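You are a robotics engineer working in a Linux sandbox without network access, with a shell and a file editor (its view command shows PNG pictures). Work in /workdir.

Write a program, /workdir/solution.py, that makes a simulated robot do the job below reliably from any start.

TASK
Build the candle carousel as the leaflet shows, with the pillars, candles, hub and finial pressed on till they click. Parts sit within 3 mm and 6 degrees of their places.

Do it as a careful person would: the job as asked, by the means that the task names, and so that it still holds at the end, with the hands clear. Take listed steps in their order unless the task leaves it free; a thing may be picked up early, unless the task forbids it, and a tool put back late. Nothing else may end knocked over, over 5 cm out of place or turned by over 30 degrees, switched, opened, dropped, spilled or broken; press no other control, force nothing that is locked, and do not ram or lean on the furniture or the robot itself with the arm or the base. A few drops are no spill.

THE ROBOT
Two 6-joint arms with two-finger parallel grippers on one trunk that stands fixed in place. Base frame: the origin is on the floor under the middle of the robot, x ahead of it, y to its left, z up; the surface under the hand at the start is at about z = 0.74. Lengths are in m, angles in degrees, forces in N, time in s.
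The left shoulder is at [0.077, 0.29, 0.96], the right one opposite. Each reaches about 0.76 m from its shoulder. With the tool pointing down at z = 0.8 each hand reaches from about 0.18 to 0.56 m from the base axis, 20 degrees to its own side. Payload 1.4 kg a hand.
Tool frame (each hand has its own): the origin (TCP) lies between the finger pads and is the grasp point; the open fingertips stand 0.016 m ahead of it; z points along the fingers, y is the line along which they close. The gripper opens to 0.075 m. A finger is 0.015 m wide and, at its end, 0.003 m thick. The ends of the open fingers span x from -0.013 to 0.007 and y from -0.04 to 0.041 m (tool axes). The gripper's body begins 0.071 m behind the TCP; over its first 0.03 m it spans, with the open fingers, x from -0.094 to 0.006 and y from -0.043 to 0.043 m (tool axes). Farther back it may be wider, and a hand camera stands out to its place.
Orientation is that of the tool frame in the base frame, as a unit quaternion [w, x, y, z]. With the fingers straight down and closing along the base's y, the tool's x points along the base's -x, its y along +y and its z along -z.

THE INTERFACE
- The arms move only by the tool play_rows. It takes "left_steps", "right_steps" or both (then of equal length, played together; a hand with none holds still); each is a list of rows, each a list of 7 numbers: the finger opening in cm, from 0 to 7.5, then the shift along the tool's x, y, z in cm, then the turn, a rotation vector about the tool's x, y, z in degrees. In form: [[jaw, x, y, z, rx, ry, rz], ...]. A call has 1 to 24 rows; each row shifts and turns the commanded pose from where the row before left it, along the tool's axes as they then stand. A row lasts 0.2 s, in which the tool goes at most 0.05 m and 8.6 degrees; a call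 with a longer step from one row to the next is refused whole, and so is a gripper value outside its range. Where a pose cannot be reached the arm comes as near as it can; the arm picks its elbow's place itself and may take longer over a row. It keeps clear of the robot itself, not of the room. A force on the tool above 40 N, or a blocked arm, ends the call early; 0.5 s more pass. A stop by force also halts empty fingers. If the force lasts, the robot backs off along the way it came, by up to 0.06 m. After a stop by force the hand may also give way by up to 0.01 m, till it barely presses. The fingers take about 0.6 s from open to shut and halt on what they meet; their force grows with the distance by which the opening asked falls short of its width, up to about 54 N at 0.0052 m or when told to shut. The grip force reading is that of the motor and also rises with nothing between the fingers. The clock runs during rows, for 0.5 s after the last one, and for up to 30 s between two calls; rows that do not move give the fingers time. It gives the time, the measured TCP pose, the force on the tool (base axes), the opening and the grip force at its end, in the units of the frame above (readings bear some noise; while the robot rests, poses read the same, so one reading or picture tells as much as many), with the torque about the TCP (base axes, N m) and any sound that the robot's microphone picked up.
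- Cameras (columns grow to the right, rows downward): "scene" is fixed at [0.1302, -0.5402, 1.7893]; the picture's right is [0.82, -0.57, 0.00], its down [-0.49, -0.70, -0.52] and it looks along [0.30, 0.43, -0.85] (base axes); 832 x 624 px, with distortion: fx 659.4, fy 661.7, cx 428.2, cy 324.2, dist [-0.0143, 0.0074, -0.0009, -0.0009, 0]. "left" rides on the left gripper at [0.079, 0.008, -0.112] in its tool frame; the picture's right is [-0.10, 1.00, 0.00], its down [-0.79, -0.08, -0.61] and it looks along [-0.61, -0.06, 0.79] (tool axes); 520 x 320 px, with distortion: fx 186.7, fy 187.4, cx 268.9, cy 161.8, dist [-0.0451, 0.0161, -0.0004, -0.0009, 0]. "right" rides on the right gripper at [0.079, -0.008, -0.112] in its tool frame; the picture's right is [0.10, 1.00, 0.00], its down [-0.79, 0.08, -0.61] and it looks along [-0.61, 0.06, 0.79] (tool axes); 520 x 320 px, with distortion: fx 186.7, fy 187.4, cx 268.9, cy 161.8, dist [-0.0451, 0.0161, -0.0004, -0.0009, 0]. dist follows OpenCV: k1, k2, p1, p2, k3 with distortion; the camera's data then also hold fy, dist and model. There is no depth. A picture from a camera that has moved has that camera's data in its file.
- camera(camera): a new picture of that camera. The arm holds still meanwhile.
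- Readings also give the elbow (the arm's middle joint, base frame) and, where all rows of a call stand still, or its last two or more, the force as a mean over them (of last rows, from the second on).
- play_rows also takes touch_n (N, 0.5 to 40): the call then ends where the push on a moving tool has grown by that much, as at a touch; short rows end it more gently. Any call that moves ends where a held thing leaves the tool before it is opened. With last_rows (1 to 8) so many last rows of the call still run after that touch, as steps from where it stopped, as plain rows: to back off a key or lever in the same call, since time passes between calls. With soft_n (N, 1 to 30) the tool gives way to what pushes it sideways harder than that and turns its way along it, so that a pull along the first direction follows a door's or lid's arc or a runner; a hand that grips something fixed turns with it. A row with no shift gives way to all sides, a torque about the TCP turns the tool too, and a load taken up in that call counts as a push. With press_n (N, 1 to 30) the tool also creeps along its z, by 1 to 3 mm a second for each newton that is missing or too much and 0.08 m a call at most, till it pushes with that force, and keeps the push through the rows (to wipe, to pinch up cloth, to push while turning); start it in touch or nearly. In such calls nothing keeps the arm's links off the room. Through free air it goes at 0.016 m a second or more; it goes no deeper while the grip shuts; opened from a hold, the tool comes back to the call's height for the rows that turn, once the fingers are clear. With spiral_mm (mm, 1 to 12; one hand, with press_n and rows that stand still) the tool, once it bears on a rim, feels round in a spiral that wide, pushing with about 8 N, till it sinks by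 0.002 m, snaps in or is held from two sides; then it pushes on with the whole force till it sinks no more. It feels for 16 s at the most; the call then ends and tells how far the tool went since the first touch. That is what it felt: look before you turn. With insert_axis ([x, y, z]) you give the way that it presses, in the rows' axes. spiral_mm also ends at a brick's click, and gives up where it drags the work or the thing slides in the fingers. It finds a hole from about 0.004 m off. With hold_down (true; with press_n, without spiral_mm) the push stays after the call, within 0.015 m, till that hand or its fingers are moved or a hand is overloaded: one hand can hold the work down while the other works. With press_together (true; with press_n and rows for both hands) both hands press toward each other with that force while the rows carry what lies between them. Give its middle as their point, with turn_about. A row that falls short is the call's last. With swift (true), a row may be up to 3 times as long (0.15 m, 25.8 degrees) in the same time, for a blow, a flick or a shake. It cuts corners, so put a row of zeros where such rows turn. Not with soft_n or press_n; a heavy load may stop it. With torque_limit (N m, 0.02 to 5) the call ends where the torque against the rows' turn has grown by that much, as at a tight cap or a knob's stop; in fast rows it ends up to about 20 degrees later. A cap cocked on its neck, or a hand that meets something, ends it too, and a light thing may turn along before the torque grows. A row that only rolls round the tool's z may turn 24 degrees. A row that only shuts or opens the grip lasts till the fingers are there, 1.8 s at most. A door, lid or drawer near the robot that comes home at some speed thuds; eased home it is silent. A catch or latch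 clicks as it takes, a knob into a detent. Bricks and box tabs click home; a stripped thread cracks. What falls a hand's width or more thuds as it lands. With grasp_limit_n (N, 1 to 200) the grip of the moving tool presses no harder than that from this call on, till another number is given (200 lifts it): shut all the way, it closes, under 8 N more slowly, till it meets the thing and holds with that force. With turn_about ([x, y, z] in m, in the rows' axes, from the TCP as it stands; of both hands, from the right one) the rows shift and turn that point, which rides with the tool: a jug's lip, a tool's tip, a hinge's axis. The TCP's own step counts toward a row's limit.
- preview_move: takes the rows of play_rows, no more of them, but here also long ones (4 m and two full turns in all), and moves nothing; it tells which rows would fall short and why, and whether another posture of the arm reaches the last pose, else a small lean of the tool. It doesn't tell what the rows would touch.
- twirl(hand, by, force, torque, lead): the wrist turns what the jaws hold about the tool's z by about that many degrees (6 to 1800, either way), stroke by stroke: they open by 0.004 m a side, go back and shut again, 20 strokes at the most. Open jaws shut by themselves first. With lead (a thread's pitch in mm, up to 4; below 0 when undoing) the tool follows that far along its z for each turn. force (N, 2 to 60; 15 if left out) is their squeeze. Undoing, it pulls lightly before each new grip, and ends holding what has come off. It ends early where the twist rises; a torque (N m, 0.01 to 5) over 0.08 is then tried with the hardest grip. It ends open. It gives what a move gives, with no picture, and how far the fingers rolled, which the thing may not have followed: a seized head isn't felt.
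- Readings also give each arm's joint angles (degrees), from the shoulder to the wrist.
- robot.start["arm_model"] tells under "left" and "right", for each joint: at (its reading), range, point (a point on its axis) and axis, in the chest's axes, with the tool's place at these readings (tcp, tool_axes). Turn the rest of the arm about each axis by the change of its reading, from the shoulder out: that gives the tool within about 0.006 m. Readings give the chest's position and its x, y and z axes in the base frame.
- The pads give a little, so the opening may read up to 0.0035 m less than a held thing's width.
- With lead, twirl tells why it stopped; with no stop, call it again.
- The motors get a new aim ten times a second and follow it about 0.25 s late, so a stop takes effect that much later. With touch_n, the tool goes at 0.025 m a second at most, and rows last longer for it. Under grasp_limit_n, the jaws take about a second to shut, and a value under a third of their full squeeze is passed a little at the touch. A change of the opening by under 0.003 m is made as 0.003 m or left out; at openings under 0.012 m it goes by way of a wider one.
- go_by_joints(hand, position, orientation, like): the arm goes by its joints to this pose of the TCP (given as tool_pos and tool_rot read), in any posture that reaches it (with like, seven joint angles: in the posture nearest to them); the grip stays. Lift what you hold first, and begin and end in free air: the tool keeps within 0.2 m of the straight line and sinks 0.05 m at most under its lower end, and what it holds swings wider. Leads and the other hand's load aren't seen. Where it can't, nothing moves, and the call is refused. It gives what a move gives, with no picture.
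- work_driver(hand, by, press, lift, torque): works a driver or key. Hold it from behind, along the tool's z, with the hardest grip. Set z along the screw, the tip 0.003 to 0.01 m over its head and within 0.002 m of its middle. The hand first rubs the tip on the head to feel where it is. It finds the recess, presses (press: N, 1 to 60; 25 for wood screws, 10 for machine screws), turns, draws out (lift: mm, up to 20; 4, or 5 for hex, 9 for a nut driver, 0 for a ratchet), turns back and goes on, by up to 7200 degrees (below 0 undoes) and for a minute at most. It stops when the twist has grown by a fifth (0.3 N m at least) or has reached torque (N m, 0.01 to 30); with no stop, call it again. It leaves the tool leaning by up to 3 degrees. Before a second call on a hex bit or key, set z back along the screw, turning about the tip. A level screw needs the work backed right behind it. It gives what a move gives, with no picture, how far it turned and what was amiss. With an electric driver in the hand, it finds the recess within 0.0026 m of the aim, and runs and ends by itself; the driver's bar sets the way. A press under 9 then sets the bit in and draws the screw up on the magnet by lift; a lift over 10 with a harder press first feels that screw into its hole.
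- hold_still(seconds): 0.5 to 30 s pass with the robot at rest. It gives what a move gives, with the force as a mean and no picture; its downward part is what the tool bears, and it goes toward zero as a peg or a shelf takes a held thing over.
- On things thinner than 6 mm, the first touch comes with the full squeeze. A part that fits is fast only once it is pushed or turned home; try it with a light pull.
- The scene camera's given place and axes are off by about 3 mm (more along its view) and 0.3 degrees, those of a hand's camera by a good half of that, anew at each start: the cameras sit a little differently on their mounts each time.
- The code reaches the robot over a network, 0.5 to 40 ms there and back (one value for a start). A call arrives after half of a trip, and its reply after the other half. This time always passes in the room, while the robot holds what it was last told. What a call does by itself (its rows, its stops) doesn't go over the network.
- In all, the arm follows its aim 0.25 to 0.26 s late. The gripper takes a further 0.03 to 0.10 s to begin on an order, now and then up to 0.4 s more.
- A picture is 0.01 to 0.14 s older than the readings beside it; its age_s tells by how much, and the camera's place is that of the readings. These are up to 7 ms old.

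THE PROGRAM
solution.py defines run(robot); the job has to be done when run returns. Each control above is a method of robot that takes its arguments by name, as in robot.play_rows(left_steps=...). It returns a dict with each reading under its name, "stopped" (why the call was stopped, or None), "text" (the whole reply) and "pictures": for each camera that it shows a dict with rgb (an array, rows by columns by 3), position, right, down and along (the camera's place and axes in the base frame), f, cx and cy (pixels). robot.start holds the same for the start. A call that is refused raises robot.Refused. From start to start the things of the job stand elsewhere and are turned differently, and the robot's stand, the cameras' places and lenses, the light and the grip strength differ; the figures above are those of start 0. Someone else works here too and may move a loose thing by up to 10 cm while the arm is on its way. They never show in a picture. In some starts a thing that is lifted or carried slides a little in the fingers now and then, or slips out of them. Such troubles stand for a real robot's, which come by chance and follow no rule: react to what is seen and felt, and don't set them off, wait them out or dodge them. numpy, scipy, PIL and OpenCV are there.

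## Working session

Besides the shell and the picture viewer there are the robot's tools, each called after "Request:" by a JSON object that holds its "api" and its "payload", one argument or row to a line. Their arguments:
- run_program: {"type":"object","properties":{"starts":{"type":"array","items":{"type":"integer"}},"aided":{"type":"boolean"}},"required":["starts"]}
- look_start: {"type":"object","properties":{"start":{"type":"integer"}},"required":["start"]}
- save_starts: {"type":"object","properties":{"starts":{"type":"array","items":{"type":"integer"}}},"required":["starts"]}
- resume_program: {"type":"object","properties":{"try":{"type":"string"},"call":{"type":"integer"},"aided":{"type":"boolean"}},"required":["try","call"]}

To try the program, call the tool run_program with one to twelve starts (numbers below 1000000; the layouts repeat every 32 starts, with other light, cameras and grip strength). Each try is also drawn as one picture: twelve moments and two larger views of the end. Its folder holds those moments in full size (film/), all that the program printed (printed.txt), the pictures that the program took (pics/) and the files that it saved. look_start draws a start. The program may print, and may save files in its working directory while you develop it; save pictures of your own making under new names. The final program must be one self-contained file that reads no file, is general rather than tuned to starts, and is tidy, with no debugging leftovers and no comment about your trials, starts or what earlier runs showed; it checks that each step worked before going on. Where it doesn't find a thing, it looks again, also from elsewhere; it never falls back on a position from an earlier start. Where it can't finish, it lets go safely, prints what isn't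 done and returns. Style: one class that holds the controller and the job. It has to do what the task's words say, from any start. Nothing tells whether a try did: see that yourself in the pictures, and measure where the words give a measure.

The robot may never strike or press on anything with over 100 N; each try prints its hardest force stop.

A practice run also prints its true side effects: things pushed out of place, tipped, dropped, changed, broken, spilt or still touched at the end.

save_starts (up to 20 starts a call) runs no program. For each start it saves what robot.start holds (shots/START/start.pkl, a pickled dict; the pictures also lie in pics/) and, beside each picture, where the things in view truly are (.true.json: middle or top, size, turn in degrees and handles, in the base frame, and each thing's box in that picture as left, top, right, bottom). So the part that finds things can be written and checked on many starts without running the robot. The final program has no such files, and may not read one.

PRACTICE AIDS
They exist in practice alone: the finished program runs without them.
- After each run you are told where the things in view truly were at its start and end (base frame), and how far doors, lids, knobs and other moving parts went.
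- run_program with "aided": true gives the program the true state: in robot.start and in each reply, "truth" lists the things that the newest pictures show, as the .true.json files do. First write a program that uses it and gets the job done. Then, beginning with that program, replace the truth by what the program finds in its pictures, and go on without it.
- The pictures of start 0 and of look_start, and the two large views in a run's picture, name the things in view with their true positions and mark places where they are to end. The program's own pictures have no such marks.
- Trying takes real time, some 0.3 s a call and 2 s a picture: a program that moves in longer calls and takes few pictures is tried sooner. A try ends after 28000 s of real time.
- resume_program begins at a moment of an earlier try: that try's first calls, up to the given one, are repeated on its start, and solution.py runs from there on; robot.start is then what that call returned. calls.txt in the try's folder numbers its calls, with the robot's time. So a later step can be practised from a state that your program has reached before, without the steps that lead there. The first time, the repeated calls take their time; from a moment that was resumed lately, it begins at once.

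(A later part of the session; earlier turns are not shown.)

Request:
{"api": "run_program", "payload": {
  "starts": [208,217,213,201,224,225,226,227,207,209],
  "aided": true
}}

```text
start 208: the program ran to its end; ended at 1418 s after 1008 calls; force stops 0; side effects: none; picture: runs/064_start208/film.png
truly, at the start (base frame, m): carousel base middle [0.532, 0.021, 0.756], turned -85.0 degrees; turntable middle [0.427, -0.516, 0.83], turned -63.0 degrees; fir tree middle [0.311, -0.163, 0.771], turned -88.0 degrees; fir tree middle [0.354, 0.002, 0.771], turned 57.0 degrees; fir tree middle [0.317, -0.105, 0.771], turned 130.0 degrees; three-armed yoke middle [0.614, -0.341, 0.752], turned 21.0 degrees; vane middle [0.402, 0.351, 0.767], turned 9.0 degrees; vane middle [0.612, 0.457, 0.747], turned 54.0 degrees; vane middle [0.424, 0.203, 0.767], turned 9.0 degrees; vane middle [0.459, 0.504, 0.747], turned -21.0 degrees; vane middle [0.766, 0.301, 0.747], turned 90.0 degrees; vane middle [0.572, 0.225, 0.767], turned 9.0 degrees; pillar middle [0.473, -0.178, 0.825], turned -90.0 degrees; candle middle [0.418, -0.178, 0.783], turned -90.0 degrees; pillar middle [0.473, -0.23, 0.825], turned -90.0 degrees; candle middle [0.418, -0.23, 0.783], turned -90.0 degrees
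truly, at the end (base frame, m): carousel base middle [0.532, 0.021, 0.756], turned -85.0 degrees; turntable middle [0.531, 0.021, 0.844], turned -41.0 degrees; fir tree middle [0.52, 0.053, 0.802], turned -84.0 degrees; fir tree middle [0.509, -0.005, 0.801], turned 39.0 degrees; fir tree middle [0.565, 0.015, 0.802], turned 58.0 degrees; three-armed yoke middle [0.521, 0.036, 0.901], turned 35.0 degrees; vane middle [0.555, -0.046, 0.961], turned -70.0 degrees; vane middle [0.461, 0.033, 0.962], turned 170.0 degrees; vane middle [0.486, -0.034, 0.961], turned -130.0 degrees; vane middle [0.507, 0.087, 0.962], turned 110.0 degrees; vane middle [0.847, 0.393, 0.747], turned -166.0 degrees; vane middle [0.601, 0.008, 0.962], turned -10.0 degrees; pillar middle [0.604, 0.028, 0.823], turned -119.0 degrees; pillar middle [0.49, 0.081, 0.823], turned -11.0 degrees; candle middle [0.434, 0.012, 0.797], turned -66.0 degrees; pillar middle [0.501, -0.045, 0.823], turned -40.0 degrees
Not done: 1 x vane not built in, 1 x finial not built in
real 1826s robot 1418s clicks 7

start 217: the program ran to its end; ended at 1447 s after 997 calls; force stops 0; side effects: none; picture: runs/064_start217/film.png
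truly, at the start (base frame, m): carousel base middle [0.51, 0.092, 0.756], turned -89.0 degrees; turntable middle [0.457, -0.414, 0.83], turned -10.0 degrees; fir tree middle [0.532, -0.088, 0.771], turned 162.0 degrees; fir tree middle [0.318, -0.219, 0.771], turned -29.0 degrees; fir tree middle [0.326, -0.263, 0.771], turned 180.0 degrees; three-armed yoke middle [0.721, -0.209, 0.752], turned 114.0 degrees; vane middle [0.524, 0.601, 0.747], turned 103.0 degrees; vane middle [0.449, 0.373, 0.767], turned -2.0 degrees; vane middle [0.445, 0.298, 0.767], turned -2.0 degrees; vane middle [0.733, 0.454, 0.747], turned 24.0 degrees; vane middle [0.646, 0.22, 0.747], turned -79.0 degrees; vane middle [0.636, 0.34, 0.747], turned -25.0 degrees; pillar middle [0.446, -0.065, 0.825], turned -88.0 degrees; candle middle [0.391, -0.067, 0.783], turned -88.0 degrees; pillar middle [0.448, -0.117, 0.825], turned -88.0 degrees; candle middle [0.393, -0.119, 0.783], turned -88.0 degrees
truly, at the end (base frame, m): carousel base middle [0.51, 0.092, 0.756], turned -89.0 degrees; turntable middle [0.51, 0.092, 0.844], turned -147.0 degrees; fir tree middle [0.491, 0.12, 0.802], turned -31.0 degrees; fir tree middle [0.495, 0.061, 0.801], turned -38.0 degrees; three-armed yoke middle [0.501, 0.075, 0.901], turned 151.0 degrees; vane middle [0.496, 0.022, 0.962], turned -102.0 degrees; vane middle [0.457, 0.139, 0.962], turned 138.0 degrees; vane middle [0.525, 0.161, 0.962], turned 78.0 degrees; vane middle [0.563, 0.045, 0.962], turned -42.0 degrees; vane middle [0.577, 0.114, 0.962], turned 18.0 degrees; vane middle [0.443, 0.069, 0.962], turned -162.0 degrees; pillar middle [0.475, 0.028, 0.823], turned -37.0 degrees; candle middle [0.56, 0.008, 0.797], turned -62.0 degrees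; pillar middle [0.473, 0.155, 0.823], turned -72.0 degrees; candle middle [0.412, 0.091, 0.797], turned -62.0 degrees; pillar middle [0.583, 0.093, 0.823], turned -155.0 degrees
All parts are built in.
real 1829s robot 1447s clicks 8

start 213: the program ran to its end; ended at 1034 s after 494 calls; force stops 0; side effects: none; picture: runs/064_start213/film.png
truly, at the start (base frame, m): carousel base middle [0.378, 0.0, 0.756], turned -90.0 degrees; turntable middle [0.245, -0.523, 0.838], turned 24.0 degrees; fir tree middle [0.195, -0.279, 0.759], turned 71.0 degrees; fir tree middle [0.189, -0.378, 0.751], turned 86.0 degrees; fir tree middle [0.261, -0.331, 0.763], turned -77.0 degrees; three-armed yoke middle [0.547, -0.331, 0.752], turned 71.0 degrees; vane middle [0.399, 0.523, 0.747], turned 134.0 degrees; vane middle [0.308, 0.283, 0.767], turned -5.0 degrees; vane middle [0.301, 0.209, 0.767], turned -5.0 degrees; vane middle [0.527, 0.357, 0.747], turned -68.0 degrees; vane middle [0.574, 0.072, 0.747], turned -118.0 degrees; vane middle [0.19, 0.241, 0.747], turned -96.0 degrees; pillar middle [0.341, -0.168, 0.825], turned -85.0 degrees; candle middle [0.286, -0.172, 0.783], turned -85.0 degrees; pillar middle [0.345, -0.22, 0.825], turned -85.0 degrees; candle middle [0.29, -0.224, 0.783], turned -85.0 degrees
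truly, at the end (base frame, m): carousel base middle [0.377, 0.001, 0.756], turned -90.0 degrees; turntable middle [0.38, 0.002, 0.845], turned -178.0 degrees; fir tree middle [0.191, -0.27, 0.756], turned 25.0 degrees; fir tree middle [0.377, 0.035, 0.801], turned 22.0 degrees; fir tree middle [0.409, -0.015, 0.801], turned -178.0 degrees; three-armed yoke middle [0.547, -0.331, 0.752], turned 71.0 degrees; vane middle [0.553, 0.459, 0.747], turned 166.0 degrees; vane middle [0.308, 0.283, 0.767], turned -5.0 degrees; vane middle [0.301, 0.209, 0.767], turned -5.0 degrees; vane middle [0.527, 0.357, 0.747], turned -68.0 degrees; vane middle [0.607, -0.126, 0.747], turned 135.0 degrees; vane middle [0.19, 0.241, 0.747], turned -96.0 degrees; pillar middle [0.341, -0.168, 0.825], turned -85.0 degrees; candle middle [0.286, -0.172, 0.783], turned -85.0 degrees; pillar middle [0.345, -0.22, 0.825], turned -85.0 degrees; candle middle [0.29, -0.224, 0.783], turned -85.0 degrees
Not done: 1 x tree not built in, 3 x pillar not built in, 3 x candle not built in, 1 x yoke not built in, 1 x hub not built in, 6 x vane not built in, 1 x finial not built in
real 1227s robot 1034s clicks 0

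start 201: the program ran to its end; ended at 1545 s after 1056 calls; force stops 0; side effects: none; picture: runs/064_start201/film.png
truly, at the start (base frame, m): carousel base middle [0.514, 0.035, 0.756], turned -95.0 degrees; turntable middle [0.413, -0.467, 0.838], turned -63.0 degrees; fir tree middle [0.568, -0.164, 0.771], turned 24.0 degrees; fir tree middle [0.304, -0.32, 0.751], turned 176.0 degrees; fir tree middle [0.614, -0.175, 0.771], turned -170.0 degrees; three-armed yoke middle [0.629, -0.374, 0.752], turned -6.0 degrees; vane middle [0.451, 0.411, 0.767], turned -3.0 degrees; vane middle [0.448, 0.336, 0.767], turned -3.0 degrees; vane middle [0.355, 0.273, 0.747], turned 110.0 degrees; vane middle [0.648, 0.465, 0.747], turned 17.0 degrees; vane middle [0.484, 0.543, 0.747], turned -63.0 degrees; vane middle [0.655, 0.249, 0.747], turned -157.0 degrees; pillar middle [0.457, -0.153, 0.825], turned -98.0 degrees; candle middle [0.403, -0.146, 0.783], turned -98.0 degrees; pillar middle [0.45, -0.205, 0.825], turned -98.0 degrees; candle middle [0.396, -0.198, 0.783], turned -98.0 degrees
truly, at the end (base frame, m): carousel base middle [0.514, 0.035, 0.756], turned -95.0 degrees; turntable middle [0.514, 0.035, 0.844], turned 109.0 degrees; fir tree middle [0.508, 0.002, 0.801], turned 23.0 degrees; fir tree middle [0.488, 0.058, 0.802], turned -107.0 degrees; fir tree middle [0.546, 0.047, 0.801], turned -36.0 degrees; three-armed yoke middle [0.507, 0.052, 0.901], turned 25.0 degrees; vane middle [0.554, -0.023, 0.961], turned -56.0 degrees; vane middle [0.585, 0.04, 0.962], turned 4.0 degrees; vane middle [0.443, 0.03, 0.962], turned -176.0 degrees; vane middle [0.545, 0.099, 0.962], turned 64.0 degrees; vane middle [0.474,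 0.094, 0.962], turned 124.0 degrees; vane middle [0.483, -0.029, 0.962], turned -116.0 degrees; pillar middle [0.587, 0.028, 0.823], turned -134.0 degrees; candle middle [0.416, 0.044, 0.797], turned -93.0 degrees; pillar middle [0.484, 0.102, 0.823], turned -104.0 degrees; candle middle [0.571, 0.115, 0.797], turned -118.0 degrees
All parts are built in.
real 1815s robot 1545s clicks 8

start 224: the program ran to its end; ended at 1693 s after 1258 calls; force stops 0; side effects: none; picture: runs/064_start224/film.png
truly, at the start (base frame, m): carousel base middle [0.504, 0.101, 0.756], turned -93.0 degrees; turntable middle [0.311, -0.35, 0.83], turned -70.0 degrees; fir tree middle [0.485, -0.121, 0.771], turned -172.0 degrees; fir tree middle [0.272, 0.006, 0.771], turned 43.0 degrees; fir tree middle [0.299, -0.045, 0.771], turned -175.0 degrees; three-armed yoke middle [0.622, -0.37, 0.752], turned -167.0 degrees; vane middle [0.405, 0.566, 0.747], turned 64.0 degrees; vane middle [0.381, 0.321, 0.752], turned 61.0 degrees; vane middle [0.593, 0.293, 0.747], turned 10.0 degrees; vane middle [0.642, 0.541, 0.747], turned -177.0 degrees; vane middle [0.54, 0.39, 0.767], turned 0.0 degrees; vane middle [0.705, 0.375, 0.747], turned -95.0 degrees; pillar middle [0.428, -0.088, 0.825], turned -92.0 degrees; candle middle [0.373, -0.086, 0.783], turned -92.0 degrees; pillar middle [0.426, -0.14, 0.825], turned -92.0 degrees; candle middle [0.371, -0.138, 0.783], turned -92.0 degrees
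truly, at the end (base frame, m): carousel base middle [0.504, 0.102, 0.756], turned -92.0 degrees; turntable middle [0.504, 0.102, 0.844], turned 176.0 degrees; fir tree middle [0.473, 0.087, 0.801], turned 143.0 degrees; fir tree middle [0.506, 0.136, 0.801], turned 8.0 degrees; fir tree middle [0.532, 0.083, 0.801], turned 78.0 degrees; three-armed yoke middle [0.523, 0.101, 0.901], turned -92.0 degrees; vane middle [0.447, 0.06, 0.962], turned -143.0 degrees; vane middle [0.561, 0.144, 0.962], turned 37.0 degrees; vane middle [0.569, 0.074, 0.962], turned -23.0 degrees; vane middle [0.496, 0.172, 0.962], turned 97.0 degrees; vane middle [0.512, 0.032, 0.962], turned -83.0 degrees; vane middle [0.439, 0.13, 0.962], turned 157.0 degrees; pillar middle [0.47, 0.167, 0.823], turned -75.0 degrees; candle middle [0.556, 0.185, 0.797], turned -110.0 degrees; pillar middle [0.465, 0.04, 0.823], turned -49.0 degrees; candle middle [0.406, 0.106, 0.797], turned -55.0 degrees
All parts are built in.
real 1921s robot 1693s clicks 8

start 225: the program ran to its end; ended at 1521 s after 968 calls; force stops 0; side effects: none; picture: runs/064_start225/film.png
truly, at the start (base frame, m): carousel base middle [0.461, 0.112, 0.756], turned -83.0 degrees; turntable middle [0.363, -0.421, 0.83], turned 88.0 degrees; fir tree middle [0.464, -0.14, 0.771], turned 153.0 degrees; fir tree middle [0.223, -0.295, 0.771], turned 89.0 degrees; fir tree middle [0.376, -0.248, 0.751], turned -176.0 degrees; three-armed yoke middle [0.627, -0.282, 0.752], turned 162.0 degrees; vane middle [0.299, 0.591, 0.747], turned -157.0 degrees; vane middle [0.34, 0.39, 0.767], turned 0.0 degrees; vane middle [0.201, 0.334, 0.747], turned -81.0 degrees; vane middle [0.575, 0.587, 0.747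], turned 144.0 degrees; vane middle [0.601, 0.389, 0.747], turned 17.0 degrees; vane middle [0.49, 0.315, 0.767], turned 0.0 degrees; pillar middle [0.386, -0.059, 0.825], turned -88.0 degrees; candle middle [0.331, -0.061, 0.783], turned -88.0 degrees; pillar middle [0.387, -0.111, 0.825], turned -88.0 degrees; candle middle [0.332, -0.113, 0.783], turned -88.0 degrees
truly, at the end (base frame, m): carousel base middle [0.461, 0.112, 0.756], turned -83.0 degrees; turntable middle [0.461, 0.112, 0.844], turned 165.0 degrees; fir tree middle [0.485, 0.088, 0.802], turned 177.0 degrees; fir tree middle [0.428, 0.103, 0.801], turned -139.0 degrees; fir tree middle [0.47, 0.145, 0.801], turned -116.0 degrees; three-armed yoke middle [0.454, 0.095, 0.9], turned 157.0 degrees; vane middle [0.467, 0.042, 0.962], turned -85.0 degrees; vane middle [0.455, 0.183, 0.961], turned 95.0 degrees; vane middle [0.525, 0.082, 0.962], turned -25.0 degrees; vane middle [0.519, 0.153, 0.962], turned 35.0 degrees; vane middle [0.397, 0.142, 0.961], turned 155.0 degrees; vane middle [0.403, 0.071, 0.962], turned -145.0 degrees; pillar middle [0.433, 0.044, 0.823], turned -66.0 degrees; candle middle [0.521, 0.034, 0.797], turned -72.0 degrees; pillar middle [0.533, 0.121, 0.823], turned -172.0 degrees; candle middle [0.364, 0.099, 0.797], turned -62.0 degrees
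All parts are built in.
real 1962s robot 1521s clicks 8

start 226: the program ran to its end; ended at 1325 s after 925 calls; force stops 0; side effects: none; picture: runs/064_start226/film.png
truly, at the start (base frame, m): carousel base middle [0.484, 0.085, 0.756], turned -93.0 degrees; turntable middle [0.371, -0.399, 0.83], turned 169.0 degrees; fir tree middle [0.481, -0.083, 0.771], turned -109.0 degrees; fir tree middle [0.296, -0.286, 0.771], turned 3.0 degrees; fir tree middle [0.267, -0.195, 0.771], turned 130.0 degrees; three-armed yoke middle [0.623, -0.345, 0.752], turned -58.0 degrees; vane middle [0.364, 0.552, 0.747], turned -15.0 degrees; vane middle [0.371, 0.385, 0.767], turned -3.0 degrees; vane middle [0.367, 0.31, 0.767], turned -3.0 degrees; vane middle [0.586, 0.546, 0.747], turned 65.0 degrees; vane middle [0.6, 0.298, 0.747], turned -145.0 degrees; vane middle [0.59, 0.387, 0.747], turned -134.0 degrees; pillar middle [0.423, -0.078, 0.825], turned -90.0 degrees; candle middle [0.368, -0.078, 0.783], turned -90.0 degrees; pillar middle [0.423, -0.13, 0.825], turned -90.0 degrees; candle middle [0.368, -0.13, 0.783], turned -90.0 degrees
truly, at the end (base frame, m): carousel base middle [0.484, 0.085, 0.756], turned -92.0 degrees; turntable middle [0.484, 0.085, 0.844], turned -35.0 degrees; fir tree middle [0.464, 0.058, 0.802], turned -179.0 degrees; fir tree middle [0.469, 0.116, 0.801], turned 7.0 degrees; fir tree middle [0.518, 0.082, 0.801], turned 42.0 degrees; three-armed yoke middle [0.502, 0.085, 0.901], turned -92.0 degrees; vane middle [0.433, 0.036, 0.962], turned -135.0 degrees; vane middle [0.534, 0.135, 0.962], turned 45.0 degrees; vane middle [0.552, 0.067, 0.962], turned -15.0 degrees; vane middle [0.502, 0.017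, 0.962], turned -75.0 degrees; vane middle [0.416, 0.104, 0.962], turned 165.0 degrees; vane middle [0.466, 0.154, 0.962], turned 105.0 degrees; pillar middle [0.45, 0.15, 0.823], turned -80.0 degrees; candle middle [0.537, 0.168, 0.797], turned -113.0 degrees; pillar middle [0.445, 0.023, 0.823], turned -79.0 degrees; candle middle [0.529, -0.002, 0.797], turned -48.0 degrees
All parts are built in.
real 1657s robot 1325s clicks 8

start 227: the program ran to its end; ended at 1760 s after 1180 calls; force stops 0; side effects: none; picture: runs/064_start227/film.png
truly, at the start (base frame, m): carousel base middle [0.561, 0.004, 0.756], turned -88.0 degrees; turntable middle [0.413, -0.47, 0.83], turned 81.0 degrees; fir tree middle [0.56, -0.161, 0.771], turned 166.0 degrees; fir tree middle [0.619, -0.203, 0.771], turned -131.0 degrees; fir tree middle [0.311, -0.231, 0.771], turned -164.0 degrees; three-armed yoke middle [0.668, -0.379, 0.752], turned -84.0 degrees; vane middle [0.446, 0.421, 0.751], turned 84.0 degrees; vane middle [0.345, 0.231, 0.747], turned 107.0 degrees; vane middle [0.44, 0.215, 0.767], turned 0.0 degrees; vane middle [0.59, 0.365, 0.767], turned 0.0 degrees; vane middle [0.711, 0.232, 0.747], turned 55.0 degrees; vane middle [0.718, 0.464, 0.747], turned 130.0 degrees; pillar middle [0.468, -0.183, 0.825], turned -100.0 degrees; candle middle [0.414, -0.174, 0.783], turned -100.0 degrees; pillar middle [0.46, -0.235, 0.825], turned -100.0 degrees; candle middle [0.406, -0.225, 0.783], turned -100.0 degrees
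truly, at the end (base frame, m): carousel base middle [0.561, 0.004, 0.756], turned -89.0 degrees; turntable middle [0.561, 0.004, 0.844], turned 51.0 degrees; fir tree middle [0.529, -0.008, 0.801], turned 67.0 degrees; fir tree middle [0.567, 0.037, 0.802], turned 55.0 degrees; fir tree middle [0.587, -0.018, 0.801], turned 65.0 degrees; three-armed yoke middle [0.58, 0.004, 0.901], turned -89.0 degrees; vane middle [0.632, 0.005, 0.962], turned 1.0 degrees; vane middle [0.596, 0.065, 0.962], turned 61.0 degrees; vane middle [0.597, -0.057, 0.961], turned -59.0 degrees; vane middle [0.526, -0.058, 0.961], turned -119.0 degrees; vane middle [0.525, 0.065, 0.962], turned 121.0 degrees; vane middle [0.49, 0.003, 0.962], turned -179.0 degrees; pillar middle [0.634, 0.006, 0.823], turned -29.0 degrees; candle middle [0.612, -0.08, 0.797], turned -39.0 degrees; pillar middle [0.523, 0.066, 0.823], turned -99.0 degrees; candle middle [0.608, 0.09, 0.797], turned -107.0 degrees
All parts are built in.
real 2139s robot 1760s clicks 8

start 207: the program ran to its end; ended at 1441 s after 944 calls; force stops 0; side effects: none; picture: runs/064_start207/film.png
truly, at the start (base frame, m): carousel base middle [0.461, -0.043, 0.756], turned 91.0 degrees; turntable middle [0.293, -0.572, 0.83], turned -85.0 degrees; fir tree middle [0.484, -0.192, 0.771], turned -116.0 degrees; fir tree middle [0.459, -0.262, 0.771], turned 64.0 degrees; fir tree middle [0.383, -0.348, 0.771], turned 161.0 degrees; three-armed yoke middle [0.509, -0.44, 0.752], turned -83.0 degrees; vane middle [0.374, 0.307, 0.752], turned -111.0 degrees; vane middle [0.347, 0.449, 0.747], turned 154.0 degrees; vane middle [0.264, 0.041, 0.747], turned 136.0 degrees; vane middle [0.611,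 0.355, 0.747], turned -109.0 degrees; vane middle [0.49, 0.24, 0.767], turned 0.0 degrees; vane middle [0.628, 0.138, 0.747], turned 17.0 degrees; pillar middle [0.402, -0.206, 0.825], turned -90.0 degrees; candle middle [0.347, -0.206, 0.783], turned -90.0 degrees; pillar middle [0.402, -0.258, 0.825], turned -90.0 degrees; candle middle [0.347, -0.258, 0.783], turned -90.0 degrees
truly, at the end (base frame, m): carousel base middle [0.461, -0.043, 0.756], turned 91.0 degrees; turntable middle [0.461, -0.043, 0.844], turned -62.0 degrees; fir tree middle [0.462, -0.009, 0.801], turned 68.0 degrees; fir tree middle [0.431, -0.059, 0.801], turned -119.0 degrees; fir tree middle [0.49, -0.061, 0.801], turned -108.0 degrees; three-armed yoke middle [0.47, -0.027, 0.901], turned -30.0 degrees; vane middle [0.475, 0.026, 0.962], turned 78.0 degrees; vane middle [0.528, -0.02, 0.962], turned 18.0 degrees; vane middle [0.408, 0.004, 0.962], turned 138.0 degrees; vane middle [0.447, -0.112, 0.962], turned -102.0 degrees; vane middle [0.394, -0.065, 0.962], turned -162.0 degrees; vane middle [0.514, -0.09, 0.962], turned -42.0 degrees; pillar middle [0.498, -0.106, 0.823], turned -59.0 degrees; candle middle [0.559, -0.042, 0.797], turned -110.0 degrees; pillar middle [0.388, -0.044, 0.823], turned -55.0 degrees; candle middle [0.413, -0.128, 0.797], turned -121.0 degrees
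All parts are built in.
real 1730s robot 1441s clicks 8

start 209: the program ran to its end; ended at 1501 s after 1070 calls; force stops 0; side effects: none; picture: runs/064_start209/film.png
truly, at the start (base frame, m): carousel base middle [0.47, 0.096, 0.756], turned -94.0 degrees; turntable middle [0.388, -0.373, 0.83], turned 156.0 degrees; fir tree middle [0.26, -0.034, 0.771], turned -55.0 degrees; fir tree middle [0.268, -0.095, 0.771], turned 60.0 degrees; fir tree middle [0.488, -0.065, 0.771], turned 45.0 degrees; three-armed yoke middle [0.619, -0.224, 0.752], turned -39.0 degrees; vane middle [0.269, 0.393, 0.747], turned 120.0 degrees; vane middle [0.417, 0.573, 0.747], turned -173.0 degrees; vane middle [0.429, 0.294, 0.751], turned -105.0 degrees; vane middle [0.635, 0.53, 0.747], turned 20.0 degrees; vane middle [0.54, 0.39, 0.767], turned 0.0 degrees; vane middle [0.563, 0.3, 0.747], turned -136.0 degrees; pillar middle [0.423, -0.078, 0.825], turned -90.0 degrees; candle middle [0.368, -0.078, 0.783], turned -90.0 degrees; pillar middle [0.423, -0.13, 0.825], turned -90.0 degrees; candle middle [0.368, -0.13, 0.783], turned -90.0 degrees
truly, at the end (base frame, m): carousel base middle [0.471, 0.096, 0.756], turned -94.0 degrees; turntable middle [0.47, 0.097, 0.844], turned 4.0 degrees; fir tree middle [0.44, 0.111, 0.801], turned 24.0 degrees; fir tree middle [0.499, 0.116, 0.801], turned 100.0 degrees; fir tree middle [0.473, 0.063, 0.801], turned 98.0 degrees; three-armed yoke middle [0.463, 0.113, 0.901], turned 26.0 degrees; vane middle [0.529, 0.137, 0.962], turned 35.0 degrees; vane middle [0.413, 0.056, 0.962], turned -145.0 degrees; vane middle [0.477, 0.026, 0.962], turned -85.0 degrees; vane middle [0.465, 0.167, 0.962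], turned 95.0 degrees; vane middle [0.535, 0.067, 0.962], turned -25.0 degrees; vane middle [0.406, 0.127, 0.962], turned 155.0 degrees; pillar middle [0.43, 0.036, 0.823], turned -70.0 degrees; candle middle [0.514, 0.008, 0.797], turned -60.0 degrees; pillar middle [0.543, 0.091, 0.823], turned -155.0 degrees; candle middle [0.373, 0.103, 0.797], turned -64.0 degrees
All parts are built in.
real 1860s robot 1501s clicks 8
```

```bash
cd /workdir && ls && wc -l src/*
```

```text
RESUME
__pycache__
build.py
calib0.pkl
calib1.pkl
collect.py
colours.py
data
dev.py
devshapes.py
ed.py
exp.py
exp_catch.py
exp_drag.py
exp_flip.py
exp_pinch.py
exp_press.py
exp_trunk.py
exp_walk.py
explib.py
final.py
final_v56.py
finalize.py
job.py
kin.py
lg.sh
mkworld.py
mock.py
mont.py
moves.py
old
params.json
pics
play.pkl
pops.py
probe.pkl
probe2.pkl
prof.py
rect.py
runs
shapefit.py
shots
show.py
slide_cases
sol_dev.py
sol_mix.py
solution.py
src
src_v46
src_v49
src_v50
src_v52
src_v53
src_v55
src_v56
src_v64
start0
t3.py
t4.py
t5.py
t6.py
t7.py
t8.py
t9.py
t_a.py
t_at.py
t_b.py
t_ck.py
t_cov.py
t_det.py
t_dn.py
t_drag.py
t_dz.py
t_far.py
t_fr.py
t_goal.py
t_h.py
t_k.py
t_mock.py
t_pf.py
t_pick.py
t_pick2.py
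t_pl.py
t_plan.py
t_press.py
t_rep.py
t_risk.py
t_rod.py
t_rp.py
t_rt.py
t_slide.py
t_tab.py
t_tq.py
t_trunk.py
t_view.py
t_walk.py
t_walk2.py
t_walk3.py
t_walk4.py
t_walk5.py
t_why.py
t_x.py
t_y.py
topview.py
trunk.pkl
v
world0.pkl
      0 src/__pycache__
     97 src/a2_kinematics.py
    122 src/a_geometry.py
     54 src/b2_parts.py
    158 src/b_shapes.py
    121 src/c_camera.py
    198 src/d2_detect.py
    154 src/d_fit.py
    183 src/e2_grips.py
    146 src/e_body.py
    360 src/f_control.py
    256 src/g_find.py
    249 src/h_plan.py
    550 src/i_job.py
   2648 totalwc: src/__pycache__: Is a directory
```

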